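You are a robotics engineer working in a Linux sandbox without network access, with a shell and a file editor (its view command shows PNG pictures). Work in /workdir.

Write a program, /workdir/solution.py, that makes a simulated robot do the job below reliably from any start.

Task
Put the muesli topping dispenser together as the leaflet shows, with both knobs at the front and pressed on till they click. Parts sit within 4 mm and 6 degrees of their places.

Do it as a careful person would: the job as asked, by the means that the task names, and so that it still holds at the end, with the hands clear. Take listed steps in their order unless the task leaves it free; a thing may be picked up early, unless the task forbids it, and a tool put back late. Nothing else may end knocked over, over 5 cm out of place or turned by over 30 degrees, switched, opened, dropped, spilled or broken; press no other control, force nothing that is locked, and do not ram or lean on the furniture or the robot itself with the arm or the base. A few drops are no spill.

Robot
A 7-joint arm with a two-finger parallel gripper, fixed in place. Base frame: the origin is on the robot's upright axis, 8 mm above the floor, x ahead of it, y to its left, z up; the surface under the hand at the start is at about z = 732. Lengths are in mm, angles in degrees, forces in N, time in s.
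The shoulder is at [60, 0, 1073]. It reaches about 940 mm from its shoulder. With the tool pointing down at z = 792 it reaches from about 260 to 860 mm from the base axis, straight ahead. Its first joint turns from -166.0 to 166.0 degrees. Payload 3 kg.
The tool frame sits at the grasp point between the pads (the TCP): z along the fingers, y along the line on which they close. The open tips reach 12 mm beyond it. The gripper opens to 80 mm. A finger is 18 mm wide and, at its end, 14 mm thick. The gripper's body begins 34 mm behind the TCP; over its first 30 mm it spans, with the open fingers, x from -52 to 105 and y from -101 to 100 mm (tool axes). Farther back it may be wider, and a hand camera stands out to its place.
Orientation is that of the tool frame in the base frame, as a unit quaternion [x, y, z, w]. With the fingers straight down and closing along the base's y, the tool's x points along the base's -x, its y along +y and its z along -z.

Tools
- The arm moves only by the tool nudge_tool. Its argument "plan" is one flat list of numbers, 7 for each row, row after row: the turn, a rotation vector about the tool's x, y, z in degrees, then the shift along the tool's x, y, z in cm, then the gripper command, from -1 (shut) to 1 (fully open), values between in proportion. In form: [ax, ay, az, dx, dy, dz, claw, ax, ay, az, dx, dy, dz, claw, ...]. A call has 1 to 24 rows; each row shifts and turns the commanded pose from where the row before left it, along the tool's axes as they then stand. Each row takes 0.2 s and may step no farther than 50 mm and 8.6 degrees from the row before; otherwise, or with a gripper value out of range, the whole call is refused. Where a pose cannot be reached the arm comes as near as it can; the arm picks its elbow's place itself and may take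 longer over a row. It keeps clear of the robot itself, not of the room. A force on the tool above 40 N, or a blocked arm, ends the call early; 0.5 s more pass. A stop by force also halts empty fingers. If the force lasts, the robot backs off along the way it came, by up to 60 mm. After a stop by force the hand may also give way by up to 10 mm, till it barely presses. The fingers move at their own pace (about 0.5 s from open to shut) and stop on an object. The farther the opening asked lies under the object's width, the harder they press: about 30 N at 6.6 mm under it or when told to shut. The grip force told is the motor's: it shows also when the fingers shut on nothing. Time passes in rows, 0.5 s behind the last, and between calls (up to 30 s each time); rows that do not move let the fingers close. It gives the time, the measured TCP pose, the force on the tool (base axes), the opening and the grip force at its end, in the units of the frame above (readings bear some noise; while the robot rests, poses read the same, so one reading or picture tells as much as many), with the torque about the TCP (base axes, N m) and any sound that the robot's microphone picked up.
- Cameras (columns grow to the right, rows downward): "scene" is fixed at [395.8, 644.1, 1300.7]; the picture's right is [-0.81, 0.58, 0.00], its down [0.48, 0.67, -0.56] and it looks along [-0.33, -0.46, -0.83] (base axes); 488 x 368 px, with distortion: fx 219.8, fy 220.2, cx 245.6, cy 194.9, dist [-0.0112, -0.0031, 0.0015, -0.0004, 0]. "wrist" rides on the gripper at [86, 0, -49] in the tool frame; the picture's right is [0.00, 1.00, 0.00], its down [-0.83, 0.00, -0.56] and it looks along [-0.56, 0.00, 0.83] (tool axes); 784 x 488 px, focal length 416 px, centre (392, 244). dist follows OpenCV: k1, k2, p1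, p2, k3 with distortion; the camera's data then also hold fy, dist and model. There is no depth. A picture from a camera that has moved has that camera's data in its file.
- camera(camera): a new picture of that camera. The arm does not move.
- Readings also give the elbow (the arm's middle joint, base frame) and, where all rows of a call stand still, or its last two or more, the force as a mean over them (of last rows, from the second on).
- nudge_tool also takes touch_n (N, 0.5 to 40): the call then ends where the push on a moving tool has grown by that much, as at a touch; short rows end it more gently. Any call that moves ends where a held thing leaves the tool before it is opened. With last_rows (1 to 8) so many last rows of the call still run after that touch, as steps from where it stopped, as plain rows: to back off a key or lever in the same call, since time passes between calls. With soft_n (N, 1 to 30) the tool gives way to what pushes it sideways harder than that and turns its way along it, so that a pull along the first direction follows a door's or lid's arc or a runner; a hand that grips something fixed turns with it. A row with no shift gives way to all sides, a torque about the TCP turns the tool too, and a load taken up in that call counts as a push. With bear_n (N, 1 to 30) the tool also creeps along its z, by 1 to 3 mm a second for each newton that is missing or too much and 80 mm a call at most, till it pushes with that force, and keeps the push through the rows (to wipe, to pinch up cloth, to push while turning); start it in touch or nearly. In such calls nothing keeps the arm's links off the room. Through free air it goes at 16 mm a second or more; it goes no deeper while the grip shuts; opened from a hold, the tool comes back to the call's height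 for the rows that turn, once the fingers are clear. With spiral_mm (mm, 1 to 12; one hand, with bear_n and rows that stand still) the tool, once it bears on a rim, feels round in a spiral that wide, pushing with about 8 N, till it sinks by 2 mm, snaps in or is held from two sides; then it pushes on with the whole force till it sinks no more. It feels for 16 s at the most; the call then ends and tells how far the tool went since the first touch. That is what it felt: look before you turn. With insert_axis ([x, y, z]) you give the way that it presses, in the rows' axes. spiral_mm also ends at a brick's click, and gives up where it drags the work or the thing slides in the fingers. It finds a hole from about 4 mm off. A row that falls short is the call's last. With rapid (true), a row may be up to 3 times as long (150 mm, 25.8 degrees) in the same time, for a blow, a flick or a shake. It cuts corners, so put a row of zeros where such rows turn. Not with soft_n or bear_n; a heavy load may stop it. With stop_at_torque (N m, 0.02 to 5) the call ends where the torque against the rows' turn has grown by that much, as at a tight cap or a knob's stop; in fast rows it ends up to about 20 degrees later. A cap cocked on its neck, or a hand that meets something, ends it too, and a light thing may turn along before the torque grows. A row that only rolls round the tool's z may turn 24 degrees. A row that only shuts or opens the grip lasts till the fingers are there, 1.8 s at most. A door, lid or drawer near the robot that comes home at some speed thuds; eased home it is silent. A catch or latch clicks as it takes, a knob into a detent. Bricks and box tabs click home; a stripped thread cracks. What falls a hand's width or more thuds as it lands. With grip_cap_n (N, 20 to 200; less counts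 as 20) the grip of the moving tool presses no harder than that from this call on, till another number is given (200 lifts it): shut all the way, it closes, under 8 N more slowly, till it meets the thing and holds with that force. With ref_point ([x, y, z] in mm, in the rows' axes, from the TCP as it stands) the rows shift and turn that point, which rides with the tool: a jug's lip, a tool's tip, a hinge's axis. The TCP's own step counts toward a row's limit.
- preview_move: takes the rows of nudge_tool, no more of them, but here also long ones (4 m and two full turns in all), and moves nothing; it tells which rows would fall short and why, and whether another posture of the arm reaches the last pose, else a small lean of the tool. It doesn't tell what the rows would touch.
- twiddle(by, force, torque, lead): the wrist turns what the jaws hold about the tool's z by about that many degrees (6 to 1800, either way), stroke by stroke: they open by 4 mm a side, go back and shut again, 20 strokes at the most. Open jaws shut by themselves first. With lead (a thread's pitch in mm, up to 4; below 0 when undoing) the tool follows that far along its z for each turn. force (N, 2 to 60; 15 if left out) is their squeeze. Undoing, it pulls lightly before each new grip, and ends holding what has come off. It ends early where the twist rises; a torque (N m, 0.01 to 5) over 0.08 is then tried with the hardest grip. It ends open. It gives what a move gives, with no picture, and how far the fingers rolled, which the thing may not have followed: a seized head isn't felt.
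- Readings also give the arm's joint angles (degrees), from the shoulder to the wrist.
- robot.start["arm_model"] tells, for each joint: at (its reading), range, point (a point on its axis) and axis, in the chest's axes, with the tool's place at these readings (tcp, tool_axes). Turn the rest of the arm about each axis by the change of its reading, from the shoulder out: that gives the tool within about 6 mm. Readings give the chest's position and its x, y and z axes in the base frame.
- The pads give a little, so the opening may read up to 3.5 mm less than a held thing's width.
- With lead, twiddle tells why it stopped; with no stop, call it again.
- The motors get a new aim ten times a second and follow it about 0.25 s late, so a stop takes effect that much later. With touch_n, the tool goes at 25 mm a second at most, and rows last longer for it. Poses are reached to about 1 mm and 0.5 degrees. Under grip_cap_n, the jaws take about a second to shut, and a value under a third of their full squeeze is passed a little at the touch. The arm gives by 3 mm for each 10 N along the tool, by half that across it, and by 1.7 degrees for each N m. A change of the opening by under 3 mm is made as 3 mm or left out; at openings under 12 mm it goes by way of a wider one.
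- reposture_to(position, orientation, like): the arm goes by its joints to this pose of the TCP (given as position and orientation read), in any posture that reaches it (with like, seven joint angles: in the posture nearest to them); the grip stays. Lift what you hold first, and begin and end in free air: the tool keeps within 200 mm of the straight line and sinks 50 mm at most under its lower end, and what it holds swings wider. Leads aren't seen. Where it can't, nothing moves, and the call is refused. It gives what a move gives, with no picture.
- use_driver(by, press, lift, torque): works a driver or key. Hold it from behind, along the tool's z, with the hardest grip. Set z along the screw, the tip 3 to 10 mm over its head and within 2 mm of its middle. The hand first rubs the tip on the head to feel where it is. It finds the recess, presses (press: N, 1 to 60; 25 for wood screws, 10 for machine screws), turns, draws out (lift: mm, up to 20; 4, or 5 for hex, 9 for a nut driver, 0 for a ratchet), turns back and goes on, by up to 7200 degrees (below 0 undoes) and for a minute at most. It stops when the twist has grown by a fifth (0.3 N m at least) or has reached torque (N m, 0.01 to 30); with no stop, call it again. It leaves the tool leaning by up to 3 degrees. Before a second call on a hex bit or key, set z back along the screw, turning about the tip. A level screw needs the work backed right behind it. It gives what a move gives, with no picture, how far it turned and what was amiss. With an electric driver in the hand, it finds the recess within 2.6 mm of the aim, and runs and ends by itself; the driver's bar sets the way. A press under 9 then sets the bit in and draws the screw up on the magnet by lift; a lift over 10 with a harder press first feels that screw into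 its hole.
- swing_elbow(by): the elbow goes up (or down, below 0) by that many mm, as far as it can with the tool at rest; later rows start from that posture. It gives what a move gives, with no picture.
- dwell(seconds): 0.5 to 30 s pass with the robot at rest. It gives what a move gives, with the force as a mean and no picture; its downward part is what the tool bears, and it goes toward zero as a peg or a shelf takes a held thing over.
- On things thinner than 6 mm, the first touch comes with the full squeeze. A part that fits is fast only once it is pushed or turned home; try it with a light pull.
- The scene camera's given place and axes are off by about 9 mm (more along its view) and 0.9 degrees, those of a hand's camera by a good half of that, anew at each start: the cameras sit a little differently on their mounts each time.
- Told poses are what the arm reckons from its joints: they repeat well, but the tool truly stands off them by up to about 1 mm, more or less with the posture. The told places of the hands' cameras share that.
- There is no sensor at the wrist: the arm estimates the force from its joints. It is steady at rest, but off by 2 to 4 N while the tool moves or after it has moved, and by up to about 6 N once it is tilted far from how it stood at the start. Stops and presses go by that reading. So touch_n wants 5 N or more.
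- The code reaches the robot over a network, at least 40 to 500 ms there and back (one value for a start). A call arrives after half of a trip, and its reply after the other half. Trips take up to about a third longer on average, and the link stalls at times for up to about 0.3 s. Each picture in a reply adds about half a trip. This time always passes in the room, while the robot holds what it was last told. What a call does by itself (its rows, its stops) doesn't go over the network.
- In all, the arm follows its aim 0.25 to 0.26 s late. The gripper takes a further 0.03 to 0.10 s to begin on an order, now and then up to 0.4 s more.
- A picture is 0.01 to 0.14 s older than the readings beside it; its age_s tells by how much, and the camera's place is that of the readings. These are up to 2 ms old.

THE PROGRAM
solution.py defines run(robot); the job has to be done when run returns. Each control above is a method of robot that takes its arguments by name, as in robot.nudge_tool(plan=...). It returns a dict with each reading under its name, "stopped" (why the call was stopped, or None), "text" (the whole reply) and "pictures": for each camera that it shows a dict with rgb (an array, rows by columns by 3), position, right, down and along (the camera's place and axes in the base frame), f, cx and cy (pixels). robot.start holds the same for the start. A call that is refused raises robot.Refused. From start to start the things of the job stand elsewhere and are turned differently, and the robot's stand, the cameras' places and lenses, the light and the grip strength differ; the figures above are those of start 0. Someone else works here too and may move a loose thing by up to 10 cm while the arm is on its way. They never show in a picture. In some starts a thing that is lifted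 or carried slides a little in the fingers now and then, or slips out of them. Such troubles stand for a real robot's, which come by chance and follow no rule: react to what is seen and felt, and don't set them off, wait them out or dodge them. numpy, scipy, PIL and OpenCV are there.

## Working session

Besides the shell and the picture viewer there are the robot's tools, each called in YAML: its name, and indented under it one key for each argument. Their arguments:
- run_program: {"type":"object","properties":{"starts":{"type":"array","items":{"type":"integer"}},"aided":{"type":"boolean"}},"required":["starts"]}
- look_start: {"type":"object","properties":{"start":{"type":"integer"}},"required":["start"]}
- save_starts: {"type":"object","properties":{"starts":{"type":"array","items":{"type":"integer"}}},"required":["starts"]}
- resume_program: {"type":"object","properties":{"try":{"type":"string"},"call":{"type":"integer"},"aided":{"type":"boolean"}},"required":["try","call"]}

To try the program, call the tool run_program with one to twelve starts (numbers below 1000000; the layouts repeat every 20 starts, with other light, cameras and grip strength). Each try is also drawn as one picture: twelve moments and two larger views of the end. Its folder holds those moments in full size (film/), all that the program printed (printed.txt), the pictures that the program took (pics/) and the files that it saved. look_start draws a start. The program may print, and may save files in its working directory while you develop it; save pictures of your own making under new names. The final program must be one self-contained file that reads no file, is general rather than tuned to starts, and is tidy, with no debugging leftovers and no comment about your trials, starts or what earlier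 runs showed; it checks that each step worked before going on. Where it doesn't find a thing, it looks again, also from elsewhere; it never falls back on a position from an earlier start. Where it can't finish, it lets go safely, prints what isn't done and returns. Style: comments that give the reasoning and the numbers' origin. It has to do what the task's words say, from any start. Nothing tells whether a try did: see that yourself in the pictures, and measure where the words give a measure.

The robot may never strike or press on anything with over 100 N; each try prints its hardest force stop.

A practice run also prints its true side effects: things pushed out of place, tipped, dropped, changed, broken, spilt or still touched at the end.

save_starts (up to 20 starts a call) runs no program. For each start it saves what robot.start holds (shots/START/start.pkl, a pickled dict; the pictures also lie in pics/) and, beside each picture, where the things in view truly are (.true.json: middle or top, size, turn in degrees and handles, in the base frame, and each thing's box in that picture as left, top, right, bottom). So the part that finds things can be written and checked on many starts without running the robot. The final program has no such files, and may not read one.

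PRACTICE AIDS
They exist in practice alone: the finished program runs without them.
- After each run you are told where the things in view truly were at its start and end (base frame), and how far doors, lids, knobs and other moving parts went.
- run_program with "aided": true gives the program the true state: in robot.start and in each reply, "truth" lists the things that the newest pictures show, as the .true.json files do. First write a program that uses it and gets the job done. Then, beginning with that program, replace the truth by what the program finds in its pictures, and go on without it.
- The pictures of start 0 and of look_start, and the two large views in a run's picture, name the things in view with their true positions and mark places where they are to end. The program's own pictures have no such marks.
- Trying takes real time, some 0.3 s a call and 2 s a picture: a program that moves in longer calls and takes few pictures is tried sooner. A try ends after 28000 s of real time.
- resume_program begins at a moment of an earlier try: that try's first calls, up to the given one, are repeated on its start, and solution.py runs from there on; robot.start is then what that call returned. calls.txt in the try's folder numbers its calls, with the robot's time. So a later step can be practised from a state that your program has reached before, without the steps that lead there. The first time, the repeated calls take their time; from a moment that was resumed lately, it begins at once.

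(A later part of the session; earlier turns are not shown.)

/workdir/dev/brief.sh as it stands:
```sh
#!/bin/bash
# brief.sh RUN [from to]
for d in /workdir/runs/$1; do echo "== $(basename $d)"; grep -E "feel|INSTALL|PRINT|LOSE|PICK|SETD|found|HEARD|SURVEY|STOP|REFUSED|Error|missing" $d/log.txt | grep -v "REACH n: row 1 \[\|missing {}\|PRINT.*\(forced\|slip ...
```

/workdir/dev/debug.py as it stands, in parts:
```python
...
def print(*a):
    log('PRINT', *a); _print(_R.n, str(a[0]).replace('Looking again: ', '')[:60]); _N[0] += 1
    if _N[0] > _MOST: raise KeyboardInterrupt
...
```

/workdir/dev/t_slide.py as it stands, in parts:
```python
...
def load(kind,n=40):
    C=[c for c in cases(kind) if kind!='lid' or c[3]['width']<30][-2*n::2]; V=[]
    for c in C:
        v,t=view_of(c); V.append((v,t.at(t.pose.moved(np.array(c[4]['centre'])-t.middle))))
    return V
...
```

run_program:
  starts: [21050,22051,23052,24053,25054,26055,27056,28057,29058,30059]

```text
start 21050: the program ran to its end; ended at 662 s after 392 calls; force stops 0; side effects: none; picture: runs/050_start21050/film.png
truly, at the start (base frame, mm): cream chute middle [290.0, 544.0, 776.0], turned 27.0 degrees; green paddle wheel middle [757.0, 151.0, 786.0], turned -52.0 degrees; clear hopper middle [381.0, 603.0, 796.0], turned -44.0 degrees; hopper lid middle [831.0, 211.0, 756.0], turned -52.0 degrees; cream chute middle [414.0, 521.0, 776.0], turned -30.0 degrees; green paddle wheel middle [744.0, 72.0, 780.0], turned -100.0 degrees; clear hopper middle [450.0, 582.0, 796.0], turned -38.0 degrees; hopper lid middle [894.0, 131.0, 756.0], turned -52.0 degrees; black knob middle [683.0, 93.0, 752.0], turned 128.0 degrees; black knob middle [746.0, 14.0, 752.0], turned 128.0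 degrees
truly, at the end (base frame, mm): cream chute middle [614.0, 336.0, 826.0], turned -47.0 degrees; green paddle wheel middle [608.0, 330.0, 833.0], turned 133.0 degrees; clear hopper middle [548.0, 408.0, 906.0], turned -47.0 degrees; hopper lid middle [548.0, 408.0, 967.0], turned -47.0 degrees; cream chute middle [548.0, 408.0, 826.0], turned -47.0 degrees; green paddle wheel middle [543.0, 403.0, 833.0], turned 133.0 degrees; clear hopper middle [615.0, 335.0, 906.0], turned -48.0 degrees; hopper lid middle [614.0, 335.0, 967.0], turned -47.0 degrees; black knob middle [517.0, 379.0, 833.0], turned -47.0 degrees; black knob middle [582.0, 306.0, 833.0], turned -47.0 degrees; dispenser stand middle [577.0, 368.0, 775.0], turned -47.0 degrees; chute tray middle [369.0, 570.0, 744.0], turned -38.0 degrees
392 The dispenser is assembled and both knobs have clicked.

start 22051: the program ran to its end; ended at 45 s after 33 calls; force stops 0; side effects: none; picture: runs/050_start22051/film.png
truly, at the start (base frame, mm): cream chute middle [15.0, 736.0, 788.0], turned -76.0 degrees; green paddle wheel middle [546.0, 448.0, 798.0], turned -37.0 degrees; clear hopper middle [49.0, 833.0, 808.0], turned -30.0 degrees; hopper lid middle [602.0, 523.0, 768.0], turned -37.0 degrees; cream chute middle [85.0, 674.0, 788.0], turned -30.0 degrees; green paddle wheel middle [627.0, 387.0, 798.0], turned -37.0 degrees; clear hopper middle [132.0, 726.0, 808.0], turned -16.0 degrees; hopper lid middle [683.0, 463.0, 768.0], turned -37.0 degrees; black knob middle [490.0, 372.0, 764.0], turned 143.0 degrees; black knob middle [571.0, 312.0, 764.0], turned 143.0 degrees
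truly, at the end (base frame, mm): cream chute middle [15.0, 736.0, 788.0], turned -76.0 degrees; green paddle wheel middle [546.0, 448.0, 798.0], turned -37.0 degrees; clear hopper middle [49.0, 833.0, 808.0], turned -30.0 degrees; hopper lid middle [602.0, 523.0, 768.0], turned -37.0 degrees; cream chute middle [85.0, 674.0, 788.0], turned -30.0 degrees; green paddle wheel middle [627.0, 387.0, 798.0], turned -37.0 degrees; clear hopper middle [132.0, 726.0, 808.0], turned -16.0 degrees; hopper lid middle [683.0, 463.0, 768.0], turned -37.0 degrees; black knob middle [490.0, 372.0, 764.0], turned 143.0 degrees; black knob middle [571.0, 312.0, 764.0], turned 143.0 degrees
1 out of reach.
3 out of reach.
5 out of reach.
7 out of reach.
9 out of reach.
11 out of reach.
13 out of reach.
15 out of reach.
17 out of reach.
19 out of reach.
21 out of reach.
23 out of reach.
25 out of reach.
27 out of reach.
29 out of reach.
31 out of reach.
33 out of reach.
CUT

start 23052: the program ran to its end; ended at 734 s after 429 calls; force stops 0; side effects: none; picture: runs/050_start23052/film.png
truly, at the start (base frame, mm): cream chute middle [216.0, 529.0, 775.0], turned 23.0 degrees; green paddle wheel middle [627.0, 138.0, 786.0], turned -51.0 degrees; clear hopper middle [272.0, 593.0, 797.0], turned -118.0 degrees; hopper lid middle [698.0, 191.0, 753.0], turned -51.0 degrees; cream chute middle [293.0, 479.0, 775.0], turned -25.0 degrees; green paddle wheel middle [698.0, 53.0, 786.0], turned -51.0 degrees; clear hopper middle [347.0, 534.0, 797.0], turned -47.0 degrees; hopper lid middle [763.0, 112.0, 753.0], turned -51.0 degrees; black knob middle [562.0, 79.0, 748.0], turned 129.0 degrees; black knob middle [626.0, 0.0, 748.0], turned 129.0 degrees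; wheel rest middle [662.0, 95.0, 745.0], turned -51.0 degrees; wheel tray middle [662.0, 95.0, 739.0], turned -51.0 degrees; dispenser stand middle [475.0, 337.0, 774.0], turned -50.0 degrees
truly, at the end (base frame, mm): cream chute middle [444.0, 383.0, 831.0], turned 130.0 degrees; green paddle wheel middle [438.0, 378.0, 839.0], turned 130.0 degrees; clear hopper middle [445.0, 383.0, 920.0], turned -140.0 degrees; hopper lid middle [445.0, 383.0, 989.0], turned 40.0 degrees; cream chute middle [514.0, 297.0, 831.0], turned -50.0 degrees; green paddle wheel middle [507.0, 290.0, 839.0], turned 130.0 degrees; clear hopper middle [514.0, 298.0, 920.0], turned -50.0 degrees; hopper lid middle [514.0, 298.0, 989.0], turned -50.0 degrees; black knob middle [408.0, 353.0, 839.0], turned -50.0 degrees; black knob middle [477.0, 265.0, 839.0], turned -50.0 degrees; dispenser stand middle [475.0, 337.0, 774.0], turned -50.0 degrees; chute tray middle [268.0, 537.0, 739.0], turned -47.0 degrees
353 something has been moved.
429 The dispenser is assembled and both knobs have clicked.

start 24053: the program ran to its end; ended at 668 s after 414 calls; force stops 0; side effects: none; picture: runs/050_start24053/film.png
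truly, at the start (base frame, mm): cream chute middle [481.0, 351.0, 771.0], turned 14.0 degrees; green paddle wheel middle [473.0, -217.0, 781.0], turned -94.0 degrees; clear hopper middle [555.0, 308.0, 791.0], turned -16.0 degrees; hopper lid middle [570.0, -224.0, 751.0], turned -94.0 degrees; cream chute middle [481.0, 244.0, 771.0], turned 32.0 degrees; green paddle wheel middle [466.0, -315.0, 781.0], turned -94.0 degrees; clear hopper middle [571.0, 235.0, 791.0], turned -102.0 degrees; hopper lid middle [562.0, -322.0, 751.0], turned -94.0 degrees; black knob middle [376.0, -210.0, 748.0], turned 86.0 degrees; black knob middle [369.0, -307.0, 748.0], turned 86.0 degrees; dispenser stand middle [519.0, 8.0, 770.0], turned -95.0 degrees; wheel rest middle [469.0, -266.0, 745.0], turned -94.0 degrees; wheel tray middle [469.0, -266.0, 739.0], turned -94.0 degrees
truly, at the end (base frame, mm): cream chute middle [529.0, 57.0, 821.0], turned 86.0 degrees; green paddle wheel middle [521.0, 57.0, 828.0], turned 87.0 degrees; clear hopper middle [529.0, 57.0, 900.0], turned -93.0 degrees; hopper lid middle [529.0, 58.0, 961.0], turned -93.0 degrees; cream chute middle [524.0, -42.0, 821.0], turned -94.0 degrees; green paddle wheel middle [518.0, -43.0, 828.0], turned 86.0 degrees; clear hopper middle [524.0, -42.0, 900.0], turned 176.0 degrees; hopper lid middle [524.0, -42.0, 961.0], turned -94.0 degrees; black knob middle [486.0, 59.0, 828.0], turned -93.0 degrees; black knob middle [483.0, -40.0, 828.0], turned -94.0 degrees; dispenser stand middle [522.0, 7.0, 770.0], turned -94.0 degrees; chute tray middle [522.0, 300.0, 739.0], turned -102.0 degrees
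282 something is not where it was.
414 The dispenser is assembled and both knobs have clicked.

start 25054: the program ran to its end; ended at 725 s after 418 calls; force stops 0; side effects: none; picture: runs/050_start25054/film.png
truly, at the start (base frame, mm): cream chute middle [66.0, 691.0, 784.0], turned 83.0 degrees; green paddle wheel middle [542.0, 340.0, 794.0], turned -42.0 degrees; clear hopper middle [133.0, 766.0, 805.0], turned -73.0 degrees; hopper lid middle [606.0, 415.0, 763.0], turned -42.0 degrees; cream chute middle [139.0, 638.0, 784.0], turned -27.0 degrees; green paddle wheel middle [508.0, 296.0, 788.0], turned 42.0 degrees; clear hopper middle [218.0, 709.0, 805.0], turned 71.0 degrees; hopper lid middle [688.0, 340.0, 763.0], turned -42.0 degrees; black knob middle [474.0, 269.0, 759.0], turned 138.0 degrees; black knob middle [556.0, 194.0, 759.0], turned 138.0 degrees; dispenser stand middle [392.0, 498.0, 783.0], turned -41.0 degrees; wheel rest middle [581.0, 305.0, 756.0], turned -42.0 degrees; wheel tray middle [581.0, 305.0, 750.0], turned -42.0 degrees; topping dispenser leaflet middle [592.0, 706.0, 875.0], turned -43.0 degrees
truly, at the end (base frame, mm): cream chute middle [356.0, 537.0, 836.0], turned 139.0 degrees; green paddle wheel middle [430.0, 464.0, 844.0], turned 139.0 degrees; clear hopper middle [356.0, 538.0, 921.0], turned -131.0 degrees; hopper lid middle [357.0, 538.0, 985.0], turned 49.0 degrees; cream chute middle [435.0, 469.0, 836.0], turned -41.0 degrees; green paddle wheel middle [351.0, 531.0, 844.0], turned 139.0 degrees; clear hopper middle [435.0, 469.0, 921.0], turned 49.0 degrees; hopper lid middle [435.0, 470.0, 985.0], turned -41.0 degrees; black knob middle [327.0, 502.0, 844.0],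 turned -41.0 degrees; black knob middle [406.0, 436.0, 844.0], turned -41.0 degrees; dispenser stand middle [392.0, 499.0, 783.0], turned -41.0 degrees
115 stopped in row 4: the held thing left the tool; the commande
116 the wheel has slipped out.
418 The dispenser is assembled and both knobs have clicked.

start 26055: the program ran to its end; ended at 1082 s after 538 calls; force stops 0; side effects: none; picture: runs/050_start26055/film.png
truly, at the start (base frame, mm): cream chute middle [391.0, 541.0, 786.0], turned 30.0 degrees; green paddle wheel middle [758.0, 118.0, 797.0], turned -57.0 degrees; clear hopper middle [486.0, 593.0, 808.0], turned -55.0 degrees; hopper lid middle [840.0, 170.0, 764.0], turned -57.0 degrees; cream chute middle [476.0, 457.0, 786.0], turned 44.0 degrees; green paddle wheel middle [816.0, 28.0, 797.0], turned -57.0 degrees; clear hopper middle [542.0, 538.0, 808.0], turned 100.0 degrees; hopper lid middle [897.0, 80.0, 764.0], turned -57.0 degrees; black knob middle [676.0, 65.0, 760.0], turned 123.0 degrees; black knob middle [733.0, -25.0, 760.0], turned 123.0 degrees; chute tray middle [469.0, 509.0, 751.0], turned -55.0 degrees; dispenser stand middle [642.0, 305.0, 785.0], turned -57.0 degrees
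truly, at the end (base frame, mm): cream chute middle [618.0, 353.0, 840.0], turned -58.0 degrees; green paddle wheel middle [611.0, 348.0, 848.0], turned 122.0 degrees; clear hopper middle [617.0, 353.0, 927.0], turned -58.0 degrees; hopper lid middle [675.0, 261.0, 993.0], turned 123.0 degrees; cream chute middle [675.0, 261.0, 840.0], turned -58.0 degrees; green paddle wheel middle [669.0, 256.0, 848.0], turned 122.0 degrees; clear hopper middle [675.0, 261.0, 927.0], turned 33.0 degrees; hopper lid middle [616.0, 353.0, 993.0], turned -58.0 degrees; black knob middle [636.0, 236.0, 848.0], turned -58.0 degrees; black knob middle [579.0, 328.0, 848.0], turned -58.0 degrees; dispenser stand middle [642.0, 305.0, 785.0], turned -57.0 degrees; chute tray middle [469.0, 509.0, 751.0], turned -55.0 degrees
269 something is not where it was.
349 something is not where it was.
395 something is not where it was.
430 something is not where it was.
479 something is not where it was.
538 The dispenser is assembled and both knobs have clicked.

start 27056: the program ran to its end; ended at 639 s after 391 calls; force stops 0; side effects: none; picture: runs/050_start27056/film.png
truly, at the start (base frame, mm): cream chute middle [162.0, 655.0, 786.0], turned -123.0 degrees; green paddle wheel middle [688.0, 364.0, 796.0], turned -33.0 degrees; clear hopper middle [238.0, 764.0, 806.0], turned -33.0 degrees; hopper lid middle [734.0, 441.0, 767.0], turned -33.0 degrees; cream chute middle [284.0, 593.0, 786.0], turned -33.0 degrees; green paddle wheel middle [758.0, 253.0, 790.0], turned 148.0 degrees; clear hopper middle [296.0, 721.0, 806.0], turned -103.0 degrees; hopper lid middle [821.0, 384.0, 767.0], turned -33.0 degrees; black knob middle [635.0, 290.0, 763.0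], turned 147.0 degrees; black knob middle [722.0, 234.0, 763.0], turned 147.0 degrees; dispenser stand middle [497.0, 517.0, 785.0], turned -35.0 degrees
truly, at the end (base frame, mm): cream chute middle [463.0, 553.0, 834.0], turned 147.0 degrees; green paddle wheel middle [540.0, 493.0, 841.0], turned 145.0 degrees; clear hopper middle [463.0, 553.0, 912.0], turned -34.0 degrees; hopper lid middle [463.0, 553.0, 971.0], turned -124.0 degrees; cream chute middle [543.0, 498.0, 834.0], turned -35.0 degrees; green paddle wheel middle [459.0, 547.0, 841.0], turned -33.0 degrees; clear hopper middle [543.0, 498.0, 912.0], turned -34.0 degrees; hopper lid middle [543.0, 499.0, 971.0], turned -34.0 degrees; black knob middle [440.0, 518.0, 841.0], turned -33.0 degrees; black knob middle [520.0, 465.0, 841.0], turned -35.0 degrees; dispenser stand middle [500.0, 521.0, 785.0], turned -34.0 degrees; chute tray middle [255.0, 685.0, 755.0], turned -33.0 degrees
391 The dispenser is assembled and both knobs have clicked.

start 28057: the program ran to its end; ended at 765 s after 408 calls; force stops 0; side effects: none; picture: runs/050_start28057/film.png
truly, at the start (base frame, mm): cream chute middle [213.0, 544.0, 786.0], turned -51.0 degrees; green paddle wheel middle [631.0, 87.0, 797.0], turned -51.0 degrees; clear hopper middle [302.0, 606.0, 808.0], turned -87.0 degrees; hopper lid middle [704.0, 143.0, 764.0], turned -51.0 degrees; cream chute middle [277.0, 496.0, 786.0], turned -33.0 degrees; green paddle wheel middle [699.0, 2.0, 797.0], turned -51.0 degrees; clear hopper middle [365.0, 532.0, 808.0], turned -133.0 degrees; hopper lid middle [769.0, 62.0, 764.0], turned -51.0 degrees; black knob middle [561.0, 28.0, 760.0], turned 129.0 degrees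; black knob middle [627.0, -53.0, 760.0], turned 129.0 degrees; dispenser stand middle [490.0, 300.0, 785.0], turned -53.0 degrees; wheel rest middle [665.0, 45.0, 757.0], turned -51.0 degrees; wheel tray middle [665.0, 45.0, 750.0], turned -51.0 degrees
truly, at the end (base frame, mm): cream chute middle [528.0, 260.0, 841.0], turned -53.0 degrees; green paddle wheel middle [454.0, 340.0, 850.0], turned 127.0 degrees; clear hopper middle [461.0, 347.0, 930.0], turned -143.0 degrees; hopper lid middle [462.0, 347.0, 997.0], turned 38.0 degrees; cream chute middle [462.0, 347.0, 841.0], turned -53.0 degrees; green paddle wheel middle [520.0, 255.0, 850.0], turned 127.0 degrees; clear hopper middle [529.0, 261.0, 930.0], turned 127.0 degrees; hopper lid middle [529.0, 261.0, 997.0], turned -53.0 degrees; black knob middle [423.0, 316.0, 850.0], turned -53.0 degrees; black knob middle [489.0, 231.0, 850.0], turned -53.0 degrees; dispenser stand middle [491.0, 300.0, 785.0], turned -53.0 degrees
408 The dispenser is assembled and both knobs have clicked.

start 29058: the program ran to its end; ended at 628 s after 405 calls; force stops 0; side effects: none; picture: runs/050_start29058/film.png
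truly, at the start (base frame, mm): cream chute middle [0.0, 573.0, 787.0], turned -35.0 degrees; green paddle wheel middle [513.0, 314.0, 796.0], turned -38.0 degrees; clear hopper middle [71.0, 642.0, 806.0], turned 45.0 degrees; hopper lid middle [567.0, 391.0, 767.0], turned -38.0 degrees; cream chute middle [97.0, 506.0, 787.0], turned -35.0 degrees; green paddle wheel middle [589.0, 254.0, 796.0], turned -38.0 degrees; clear hopper middle [134.0, 592.0, 806.0], turned 157.0 degrees; hopper lid middle [651.0, 324.0, 767.0], turned -38.0 degrees; black knob middle [451.0, 243.0, 763.0], turned 142.0 degrees; black knob middle [535.0, 177.0, 763.0], turned 142.0 degrees; dispenser stand middle [332.0, 441.0, 786.0], turned -35.0 degrees; wheel rest middle [551.0, 284.0, 760.0], turned -38.0 degrees; wheel tray middle [551.0, 284.0, 755.0], turned -38.0 degrees; topping dispenser leaflet middle [463.0, 760.0, 873.0], turned -18.0 degrees
truly, at the end (base frame, mm): cream chute middle [296.0, 475.0, 835.0], turned -36.0 degrees; green paddle wheel middle [291.0, 468.0, 843.0], turned 145.0 degrees; clear hopper middle [296.0, 475.0, 914.0], turned 54.0 degrees; hopper lid middle [296.0, 475.0, 974.0], turned -35.0 degrees; cream chute middle [375.0, 418.0, 835.0], turned -36.0 degrees; green paddle wheel middle [371.0, 412.0, 843.0], turned 144.0 degrees; clear hopper middle [376.0, 417.0, 914.0], turned 55.0 degrees; hopper lid middle [376.0, 417.0, 974.0], turned -35.0 degrees; black knob middle [271.0, 440.0, 843.0], turned -35.0 degrees; black knob middle [350.0, 384.0, 843.0], turned -36.0 degrees; dispenser stand middle [332.0, 442.0, 786.0], turned -36.0 degrees; chute tray middle [83.0, 588.0, 755.0], turned -35.0 degrees
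405 The dispenser is assembled and both knobs have clicked.

start 30059: the program ran to its end; ended at 684 s after 411 calls; force stops 0; side effects: none; picture: runs/050_start30059/film.png
truly, at the start (base frame, mm): cream chute middle [258.0, 547.0, 783.0], turned -95.0 degrees; green paddle wheel middle [590.0, 110.0, 794.0], turned -57.0 degrees; clear hopper middle [316.0, 627.0, 805.0], turned 74.0 degrees; hopper lid middle [669.0, 155.0, 761.0], turned -57.0 degrees; cream chute middle [319.0, 465.0, 783.0], turned -51.0 degrees; green paddle wheel middle [649.0, 19.0, 794.0], turned -57.0 degrees; clear hopper middle [431.0, 525.0, 805.0], turned 50.0 degrees; hopper lid middle [722.0, 73.0, 761.0], turned -57.0 degrees; black knob middle [517.0, 56.0, 757.0], turned 123.0 degrees; black knob middle [570.0, -26.0, 757.0], turned 123.0 degrees; chute tray middle [330.0, 543.0, 748.0], turned -51.0 degrees
truly, at the end (base frame, mm): cream chute middle [477.0, 358.0, 837.0], turned -59.0 degrees; green paddle wheel middle [471.0, 353.0, 845.0], turned 121.0 degrees; clear hopper middle [477.0, 357.0, 924.0], turned 31.0 degrees; hopper lid middle [476.0, 357.0, 990.0], turned 31.0 degrees; cream chute middle [532.0, 266.0, 837.0], turned -59.0 degrees; green paddle wheel middle [523.0, 261.0, 845.0], turned -59.0 degrees; clear hopper middle [531.0, 266.0, 924.0], turned 30.0 degrees; hopper lid middle [530.0, 266.0, 990.0], turned -60.0 degrees; black knob middle [438.0, 334.0, 845.0], turned -59.0 degrees; black knob middle [490.0, 242.0, 845.0], turned -59.0 degrees; dispenser stand middle [501.0, 309.0, 782.0], turned -59.0 degrees; chute tray middle [330.0, 543.0, 748.0], turned -51.0 degrees
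151 the wheel has slipped out.
153 stopped in row 1: the held thing left the tool; the commande
411 The dispenser is assembled and both knobs have clicked.
```

```bash
cd /workdir && head -5 runs/050_start22051/log.txt | cut -c1-420; head -4 runs/050_start22051/calls.txt | cut -c1-500; cat runs/050_start22051/pics/000_wrist.json; echo; dev/brief.sh 050_start26055 240 540; grep -E "follow False|green False|STAND|PRINT" runs/050_start26055/log.txt runs/050_start24053/log.txt -h | cut -c1-110
```

```text
  1 STOP REACH n: row 5 (row 5: the arm would meet the robot's body; short by 25.0 mm and 1.0 degrees) [  2.9 -92.2  55.3 127.8  68.8 118.2  44.9] [ -57.3  418.7 1109.1]
  1 PRINT Looking again: out of reach.
  3 STOP REACH n: row 2 (row 2: the arm would meet the robot's body; short by 8.0 mm and 0.0 degrees) [ -4.8 -98.1  52.9 127.7  72.2 123.7  38.1] [ -29.2  424.9 1106.5]
  3 PRINT Looking again: out of reach.
  5 STOP REACH n: row 2 (row 2: the arm would meet the robot's body; short by 39.0 mm and 2.0 degrees) [ -4.8 -98.1  52.9 127.8  72.1 123.6  38.1] [ -28.8  424.7 1106.6]
1 3.2 s nudge_tool
2 4.8 s dwell
3 6.1 s nudge_tool
4 7.7 s dwell
{"position": [-258.4, 372.7, 1165.1], "right": [-0.0008, 1.0, -0.0007], "down": [0.8252, 0.001, 0.5649], "along": [0.5649, -0.0002, -0.8252], "f": 416.3, "cx": 392.0, "cy": 244.0, "age_s": 0.113}
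== 050_start26055
 [-0.42] I255
269 PRINT Looking again: something is not where it was. I289 touch [12.21] [0.62] snap | 327 hopper 0.0 [-0.19] I345
349 PRINT Looking again: something is not where it was. I362 [-1.08] | 376 hopper 0.0 [1.13] I389
395 PRINT Looking again: something is not where it was. I416 [0.07]
430 PRINT Looking again: something is not where it was. | 451 lid 1.6 [-0.50] I464 [-0.40]
479 PRINT Looking again: something is not where it was. | 503 lid 2.1 [-0.20] I514 [1.04]
538 PRINT The dispenser is assembled and both knobs have clicked.
 38     follow False chute@[54.9  5.3 97.1] t0 y-57 0.07/223 moved 0.0 err 
 38     follow False chute@[54.9  5.3 97.1] t0 y-57 0.07/223 moved 0.0 err 
 38     follow False chute@[54.9  5.3 97.1] t0 y-57 0.07/223 moved 0.0 err 
 38     follow False chute@[54.9  5.3 97.1] t0 y-57 0.07/223 moved 0.0 err 
 38     follow False chute@[54.9  5.3 97.1] t0 y-57 0.07/223 moved 0.0 err 
 38     follow False chute@[54.9  5.3 97.1] t0 y-57 0.07/223 moved 0.0 err 
 38     follow False chute@[54.9  5.3 97.1] t0 y-57 0.07/223 moved 0.0 err 
 38     follow False chute@[54.9  5.3 97.1] t0 y-57 0.07/223 moved 0.0 err 
 50     follow False chute@[-54.9   5.3  97.1] t0 y-57 0.06/282 moved 0.0 err 
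 50     follow False chute@[-54.9   5.3  97.1] t0 y-57 0.06/282 moved 0.0 err 
 50 STAND True stand@[642.  304.7 783.8] t0 y-57 1.056 [-2.7 -4.7  9.9]
269     follow False knob@[-55.1 -43.  105.4] t90 y-58 0.58/36 moved 0.0 err 
269 PRINT Looking again: something is not where it was.
303     follow False knob@[-55.3 -42.6 105.5] t90 y-58 0.51/36 moved 0.0 err 
349 PRINT Looking again: something is not where it was.
395 PRINT Looking again: something is not where it was.
430 PRINT Looking again: something is not where it was.
479 PRINT Looking again: something is not where it was.
519     follow False knob@[ 54.9 -42.2 105.6] t90 y-58 0.31/52 moved 0.0 err 
538 PRINT The dispenser is assembled and both knobs have clicked.
 38     follow False chute@[49.5  4.8 87.6] t0 y-95 0.06/292 moved 0.0 err 
 38     follow False chute@[49.5  4.8 87.6] t0 y-95 0.06/292 moved 0.0 err 
 38     follow False chute@[49.5  4.8 87.6] t0 y-95 0.06/292 moved 0.0 err 
 38     follow False chute@[49.5  4.8 87.6] t0 y-95 0.06/292 moved 0.0 err 
 38     follow False chute@[49.5  4.8 87.6] t0 y-95 0.06/292 moved 0.0 err 
 38     follow False chute@[49.5  4.8 87.6] t0 y-95 0.06/292 moved 0.0 err 
 38     follow False chute@[49.5  4.8 87.6] t0 y-95 0.06/292 moved 0.0 err 
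 38     follow False chute@[49.5  4.8 87.6] t0 y-95 0.06/292 moved 0.0 err 
 50     follow False chute@[-49.5   4.8  87.6] t0 y-95 0.06/186 moved 0.0 err 
 50     follow False chute@[-49.5   4.8  87.6] t0 y-95 0.06/186 moved 0.0 err 
 50 STAND True stand@[519.   8. 770.] t0 y-95 0.952 [0.5 2.2 0.8]
282 PRINT Looking again: something is not where it was.
414 PRINT The dispenser is assembled and both knobs have clicked.
```

View /workdir/runs/050_start22051/film.png

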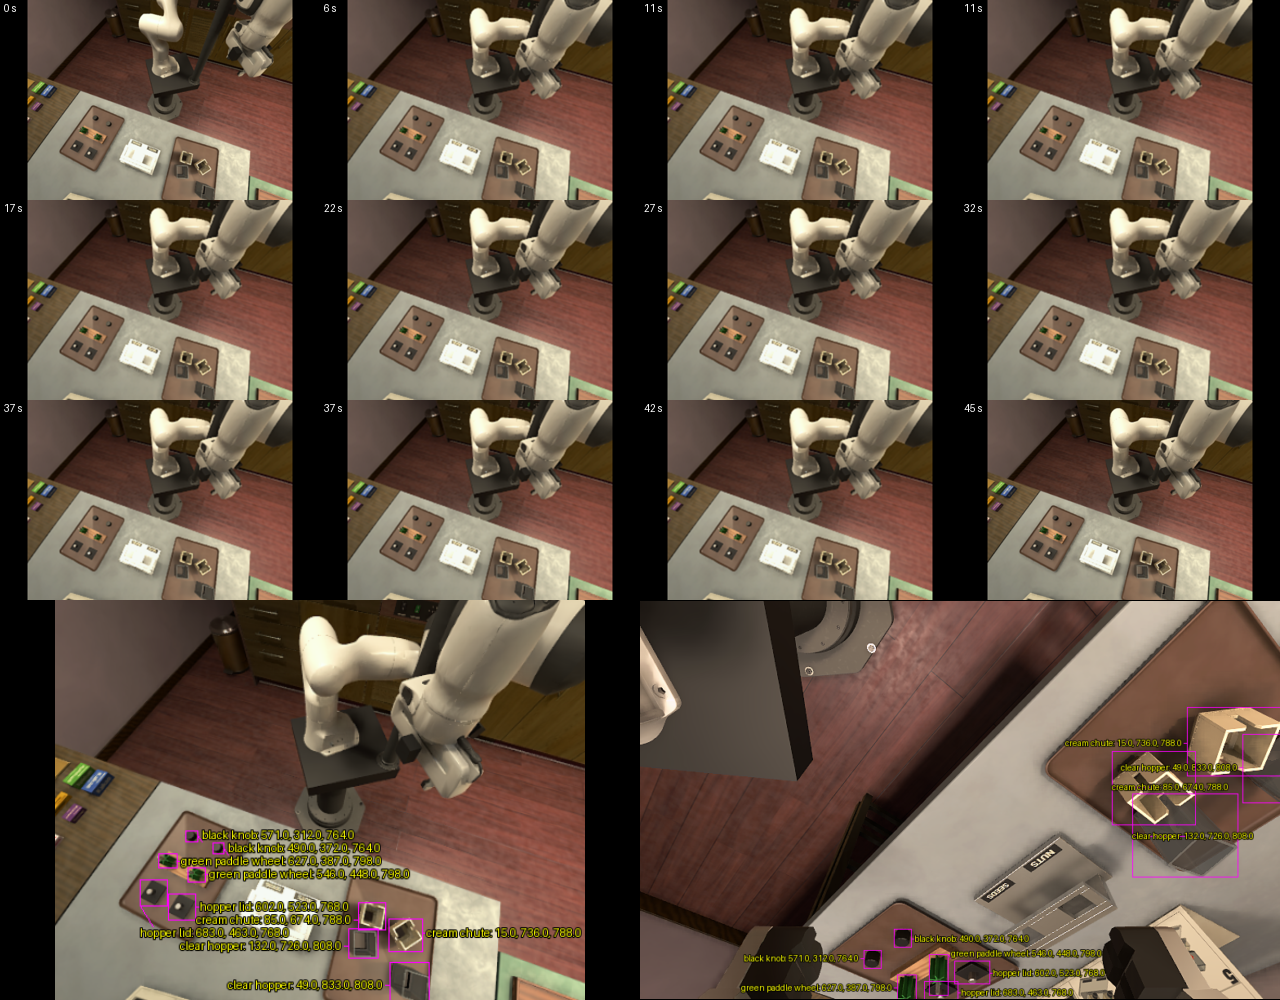

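save_starts:
  starts: [22051,500000,500001,500002,500003,500004,500005,500006,500007,500008,500009,500010,500011,500012,500013,500014,500015,500016,500017,500018]

```text
shots/22051: start.pkl, pics/000_scene.true.json, pics/000_wrist.true.json
shots/500000: start.pkl, pics/000_scene.true.json, pics/000_wrist.true.json
shots/500001: start.pkl, pics/000_scene.true.json, pics/000_wrist.true.json
shots/500002: start.pkl, pics/000_scene.true.json, pics/000_wrist.true.json
shots/500003: start.pkl, pics/000_scene.true.json, pics/000_wrist.true.json
shots/500004: start.pkl, pics/000_scene.true.json, pics/000_wrist.true.json
shots/500005: start.pkl, pics/000_scene.true.json, pics/000_wrist.true.json
shots/500006: start.pkl, pics/000_scene.true.json, pics/000_wrist.true.json
shots/500007: start.pkl, pics/000_scene.true.json, pics/000_wrist.true.json
shots/500008: start.pkl, pics/000_scene.true.json, pics/000_wrist.true.json
shots/500009: start.pkl, pics/000_scene.true.json, pics/000_wrist.true.json
shots/500010: start.pkl, pics/000_scene.true.json, pics/000_wrist.true.json
shots/500011: start.pkl, pics/000_scene.true.json, pics/000_wrist.true.json
shots/500012: start.pkl, pics/000_scene.true.json, pics/000_wrist.true.json
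shots/500013: start.pkl, pics/000_scene.true.json, pics/000_wrist.true.json
shots/500014: start.pkl, pics/000_scene.true.json, pics/000_wrist.true.json
shots/500015: start.pkl, pics/000_scene.true.json, pics/000_wrist.true.json
shots/500016: start.pkl, pics/000_scene.true.json, pics/000_wrist.true.json
shots/500017: start.pkl, pics/000_scene.true.json, pics/000_wrist.true.json
shots/500018: start.pkl, pics/000_scene.true.json, pics/000_wrist.true.json
```

```bash
cd /workdir && python3 - <<'E'
import glob,json,numpy as np,pickle
R=[]
for d in glob.glob('runs/0[45]*/pics/000_wrist.json'):
    n=int(d.split('start')[1].split('/')[0]); p=np.array(json.load(open(d))['position'])+(86,0,-49); R.append((round(np.degrees(np.arctan2(p[1],p[0]-60))),round(np.hypot(p[1],p[0]-60)),round(p[2]),n%20))
print(sorted(set(R)))
E
```

```text
[(-17, 429, 1057, 13), (-10, 361, 1068, 13), (2, 473, 1073, 13), (4, 494, 1082, 6), (7, 420, 1054, 6), (8, 357, 1037, 12), (12, 387, 1072, 17), (13, 398, 1097, 19), (16, 352, 1077, 10), (17, 353, 1110, 9), (19, 353, 1065, 4), (21, 355, 1105, 9), (23, 347, 1068, 5), (23, 490, 1006, 16), (26, 339, 1094, 12), (26, 385, 1077, 9), (27, 506, 1006, 2), (29, 432, 1069, 2), (33, 430, 1091, 15), (34, 479, 1021, 3), (39, 432, 1093, 18), (42, 438, 1013, 17), (44, 494, 1086, 8), (46, 454, 1104, 4), (48, 443, 1055, 15), (49, 518, 1040, 4), (51, 521, 1061, 10), (53, 482, 1036, 7), (53, 521, 1039, 18), (55, 449, 1103, 16), (55, 523, 1028, 8), (55, 523, 1039, 2), (55, 523, 1075, 18), (57, 483, 1013, 0), (57, 525, 1090, 14), (59, 526, 1057, 0), (60, 475, 1031, 14), (61, 434, 1052, 0), (63, 503, 1109, 8), (66, 441, 1009, 7), (67, 425, 1059, 6), (70, 349, 1077, 19), (70, 372, 1056, 13), (71, 386, 1052, 11), (71, 507, 1097, 1), (72, 458, 1084, 3), (75, 500, 1025, 15), (76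, 387, 1000, 1), (78, 461, 1008, 1), (82, 474, 1035, 12), (83, 405, 1082, 5), (83, 417, 1101, 8), (83, 481, 999, 10), (84, 525, 1010, 4), (85, 464, 1052, 19), (88, 469, 1104, 3), (89, 390, 1120, 6), (91, 370, 1010, 16), (92, 515, 1082, 12), (94, 483, 1074, 10), (95, 530, 1109, 14), (95, 552, 1044, 5), (97, 380, 1104, 17), (97, 426, 1031, 16), (104, 494, 1011, 5), (105, 498, 1082, 11), (106, 423, 1023, 7), (107, 499, 1113, 11), (107, 500, 1088, 1), (109, 426, 1008, 9), (112, 504, 1094, 0), (116, 497, 1008, 14), (122, 439, 1116, 11)]
```

```bash
cd /workdir && ls && wc -l src/*.py && cat src/50_arm.py
```

```text
__pycache__
build.sh
dev
pics
runs
shots
solution.py
src
start0
  138 src/10_geometry.py
  225 src/20_shape.py
  303 src/30_vision.py
  268 src/40_scene.py
  251 src/50_arm.py
  259 src/55_grasp.py
  471 src/60_job.py
 1915 total
# ---------------------------------------------------------------- the arm

# Tool axes with the fingers down and the camera looking along +x, and with the fingers along
# +x and the camera on top.
FINGERS_DOWN = np.diag([-1.0, 1.0, -1.0])
FINGERS_LEVEL = np.array([UP, -EY, EX]).T
OUT_OF_REACH = "out of reach"  # a reply's words for a row that fell short
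BENT = 36  # the least angle of the elbow joint; the arm is straight at 27 degrees


def is_level(tool):
    return bool(abs(tool.R[2, 2]) < 0.4)


class Kinematics:
    """The arm's geometry from robot.start["arm_model"]; all methods take many postures at once."""

    def __init__(self, start):
        model = start["arm_model"]
        chest = Pose(start["chest position"], np.array(start["chest axes"]).T)
        self.at = np.array(model["at"])
        self.low, self.high = np.array(model["range"]).T
        self.points = chest(model["point"])
        self.axes = unit(np.array(model["axis"]) @ chest.R.T)
        self.tool = chest @ Pose(model["tcp"], np.array(model["tool_axes"]).T)
        self.shoulder = self.points[0]
        self.wrist = self.tool.inv()(self.points[5])  # in the tool frame
        self.span = np.linalg.norm(self.forward([0, 0, 0, BENT, 0, 0, 0])[2][0, 5] - self.shoulder)

    def forward(self, q):
        """TCP positions, tool axes, and a point and the axis of each joint."""
        q = np.atleast_2d(q)
        R, shift = np.tile(np.eye(3), (len(q), 1, 1)), np.zeros((len(q), 3))
        points, axes = [], []
        for j in range(7):
            points.append(R @ self.points[j] + shift)
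            axes.append(R @ self.axes[j])
            R = R @ turn((q[:, j] - self.at[j])[:, None] * self.axes[j])
            shift = points[-1] - R @ self.points[j]
        return R @ self.tool.p + shift, R @ self.tool.R, np.stack(points, 1), np.stack(axes, 1)

    def pose(self, q):
        p, R = self.forward(q)[:2]
        return Pose(p[0], R[0])

    def solve(self, q, p, R=None):
        """Damped least squares from the postures q to position p (and axes R). 300 mm weigh as 1 rad."""
        q = np.atleast_2d(q).astype(float)
        for _ in range(50):
            tcp, tool_axes, points, axes = self.forward(q)
            error, J = (p - tcp) / 300, np.cross(axes, tcp[:, None] - points) / 300
            if R is not None:
                error = np.hstack([error, np.radians(rotvec_of(R @ tool_axes.transpose(0, 2, 1)))])
                J = np.concatenate([J, axes], 2)
            arrived = np.linalg.norm(error, axis=1) < 0.003
            if arrived.all():
                break
            damped = J.transpose(0, 2, 1) @ J + 0.003 * np.eye(J.shape[2])
            step = (J @ np.linalg.solve(damped, error[..., None]))[..., 0]
            step *= np.minimum(1, 0.3 / (np.abs(step).max(1, keepdims=True) + 1e-9))
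            q = np.clip(q + np.degrees(step), self.low + 2, self.high - 2)
        return q, arrived

    def forearm(self, q):
        """Boxes round the forearm, which bulges to one side along joint 6, and round the wrist."""
        points, axes = (x[0] for x in self.forward(q)[2:])
        frames = [Pose(points[5], np.array([np.cross(axes[5], z), axes[5], z]).T) for z in axes[[4, 6]]]
        return box(-55, 55, -55, 130, -300, 52).placed(frames[0]) + box(-132, 48, -56, 56, -82, 51).placed(frames[1])

    def margin(self, q):
        return np.minimum(q - self.low, self.high - q).min(-1)

    def bearing(self, p):
        return heading(p - self.shoulder)

    def wrist_yaw(self, pose):
        """Turn of a downward tool against the arm's plane, within the last joint's range."""
        flat = pose.R @ FINGERS_DOWN
        yaw = np.degrees(np.arctan2(flat[1, 0] - flat[0, 1], flat[0, 0] + flat[1, 1]))
        middle = -(self.low[6] + self.high[6]) / 2
        return wrap(yaw - self.bearing(pose.p) - middle) + middle

    def within_reach(self, pose):
        """A downward pose, drawn in where the arm would be stretched."""
        out, z = unit((pose.p - self.shoulder) * (1, 1, 0)), pose.R[:, 2]
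        wrist = pose.p - self.shoulder + self.wrist[2] * z - np.hypot(*self.wrist[:2]) * unit(out - (out @ z) * z)
        excess = np.hypot(*wrist[:2]) - np.sqrt(max(0, self.span ** 2 - wrist[2] ** 2))
        return pose.moved(-max(0, excess) * out)

    def elbow_up(self, pose):
        """An easy posture with the elbow up that reaches the pose, or None."""
        seed = [self.bearing(pose.p), 25, 0, 110, 0, 45, -self.wrist_yaw(pose)]
        q, arrived = self.solve(seed, pose.p, pose.R)
        q = q[0]
        easy = self.margin(q) > 8 and q[3] > BENT and abs(q[4]) < 75 and q[5] > 4  # else the wrist flips
        return q if arrived[0] and easy else None

    def elbow_out(self, pose):
        """The posture for a level tool that points away, or None: wrist flipped, elbow out to the right."""
        seeds = np.array([self.bearing(pose.p) - 85, 78, 55, 145, 140, 62, -58])
        q, arrived = self.solve(seeds + np.random.default_rng(0).normal(0, 15, (40, 7)), pose.p, pose.R)
        heights = self.forward(q)[2][:, :, 2] - pose.p[2]
        # Elbow and wrist have to stay above the tool, which itself is clear of the table.
        q = q[arrived & (heights[:, 3] > 80) & (heights[:, 4] > 0) & (q[:, 4] > 0)]
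        return q[self.margin(q).argmax()] if len(q) else None


class Arm:
    """Moves in the base frame on top of nudge_tool, whose rows count from the commanded pose."""

    def __init__(self, robot):
        self.robot = robot
        self.kin = Kinematics(robot.start)
        self.claw = 1.0
        self.sounds = []
        self.read(robot.start)
        self.aim = self.pose

    def read(self, reply):
        self.pose = Pose(reply["position"], Rotation.from_quat(reply["orientation"]).as_matrix())
        self.joints = np.array(reply["joint angles"])
        self.force = np.array(reply["wrist_force"])
        self.width = reply["width"]
        if reply.get("heard"):
            self.sounds.append(str(reply["heard"]))
        return reply["stopped"] or (OUT_OF_REACH if OUT_OF_REACH in reply["text"] else None)

    def clicked(self):
        return any(word in sound for sound in self.sounds for word in ("snap", "click"))

    def move(self, *waypoints, step=40.0, swing=8.0, rest=0, bound=None, **options):
        """Straight lines through the waypoints, `step` mm and `swing` degrees a row at most.

        `bound` may bend them, pose by pose. Returns why the robot stopped early, or None.
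        """
        path = [self.aim]
        for start, goal in zip((self.aim, *waypoints), waypoints):
            rotation = rotvec_of(start.R.T @ goal.R)
            n = max(1, int(np.ceil(max(start.gap(goal) / step, np.linalg.norm(rotation) / swing))))
            for part in np.arange(1, n + 1) / n:
                pose = Pose(start.p + (goal.p - start.p) * part, start.R @ turn(rotation * part))
                path.append(bound(pose) if bound else pose)
        path += path[-1:] * rest
        for first in range(0, len(path) - 1, 24):
            piece = path[first:first + 25]
            plan = []
            for a, b in zip(piece, piece[1:]):
                row = a.inv() @ b
                plan += [*rotvec_of(row.R), *row.p / 10, self.claw]
            stopped = self.read(self.robot.nudge_tool(plan=[float(x) for x in plan], **options))
            self.aim = piece[-1]
            if stopped:
                self.aim = self.nearest_on(piece) if "row's line" in stopped else self.pose
                return stopped
        return None

    def nearest_on(self, path):
        """After a stop by touch the commanded pose lies on the path, as far along as the tool got."""
        places = []
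        for a, b in zip(path, path[1:]):
            way = b.p - a.p
            part = np.clip((self.pose.p - a.p) @ way / (way @ way + 1e-9), 0, 1)
            places.append(Pose(a.p + way * part, a.R @ turn(rotvec_of(a.R.T @ b.R) * part)))
        return min(places, key=self.pose.gap)

    def wait(self, seconds=0.5):
        self.read(self.robot.dwell(seconds=seconds))

    def settle(self, goal, **speed):
        """Go to a pose in free air and come to rest on it, taking out any drift of the commanded pose."""
        for _ in range(3):
            stopped = self.move(goal, rest=3, **speed)
            if stopped and self.pose.gap(goal) > 4:
                raise Setback(stopped)
            if self.pose.gap(goal) < 1.5 and np.linalg.norm(rotvec_of(goal.R.T @ self.pose.R)) < 0.7:
                return
            self.wait()
            self.aim = self.pose
        if self.pose.gap(goal) > 4:
            raise Setback("the arm falls short of its goal")

    def grip(self, width):
        self.claw = float(np.clip(width / 40 - 1, -1, 1))
        self.move(self.aim)

    def close_on(self, width):
        """Shuts the fingers, at 3 mm a row where they meet the part, so that they don't strike it.

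        Steps end at 12 mm, under which each would go by way of a wider opening.
        """
        self.claw = -1.0
        openings = [*np.arange(width + 6, max(width - 6, 12), -3.01), 0]
        plan = [float(x) for opening in openings for x in (0, 0, 0, 0, 0, 0, opening / 40 - 1)]
        if self.read(self.robot.nudge_tool(plan=plan)):
            self.aim = self.pose
            self.move(self.aim)

    def reposture(self, goal, posture):
        """Change posture in short legs that keep the TCP near the straight line to the goal."""
        for leg_degrees in (30, 16) if posture is not None else ():
            start, origin = self.joints, self.pose.p
            n = int(np.ceil(np.abs(posture - start).max() / leg_degrees))
            try:
                for part in np.arange(1, n) / max(n, 1):
                    q = self.kin.solve(start + (posture - start) * part, origin + (goal.p - origin) * part)[0][0]
                    self.leg(self.kin.pose(q), q)
                return self.leg(goal, posture)
            except self.robot.Refused:
                continue
        raise Setback("no way into the next posture")

    def leg(self, pose, posture):
        orientation = Rotation.from_matrix(pose.R).as_quat().tolist()
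        stopped = self.read(self.robot.reposture_to(position=pose.p.tolist(), orientation=orientation,
                                                    like=posture.tolist()))
        self.aim = self.pose if stopped else pose
        if stopped:
            raise Setback(stopped)

    def raise_elbow(self):
        """With the tool level the forearm's bulge hangs down to the table; tilted by 40 degrees it is 20 mm clear."""
        tilt = angle_between(self.kin.forward(self.joints)[3][0, 5], -UP)
        if is_level(self.pose) and tilt < 36:
            self.read(self.robot.swing_elbow(by=7 * (40 - tilt)))  # 7 mm at the elbow make a degree

    def arc(self, goal, height, step=39):
        """Waypoints of a downward tool: up to `height`, round the shoulder, and down to the goal."""
        ends = []
        for pose in (self.aim, goal):
            bearing, yaw = self.kin.bearing(pose.p), self.kin.wrist_yaw(pose)
            lean = rotvec_of((turn((bearing + yaw) * UP) @ FINGERS_DOWN).T @ pose.R)
            radius = apart(pose.p, self.kin.shoulder)
            ends.append(np.array([bearing, yaw, radius, max(height, pose.p[2]), *lean]))
        change = np.abs(ends[1] - ends[0])
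        length = np.linalg.norm([np.radians(change[0]) * max(ends[0][2], ends[1][2]), *change[2:4]])
        swing = np.linalg.norm([(ends[1] - ends[0])[:2].sum(), *change[4:]])
        waypoints = []
        for bearing, yaw, radius, z, *lean in np.linspace(*ends, 2 + int(max(length / step, swing / 7.8))):
            p = self.kin.shoulder + turn(bearing * UP) @ EX * radius
            waypoints.append(Pose((*p[:2], z), turn((bearing + yaw) * UP) @ FINGERS_DOWN @ turn(lean)))
        return waypoints + [goal]


def viewpoint(eye, target):
    """The tool pose that puts the hand camera at `eye`, looking at `target`."""
    look = np.asarray(target, float) - eye
    lean = angle_between(TOLD_MOUNT.R[:, 2], UP) - angle_between(look, -UP)
    R = turn(heading(look) * UP) @ FINGERS_DOWN @ turn(lean * EY)
    return Pose(eye - R @ TOLD_MOUNT.p, R)
```

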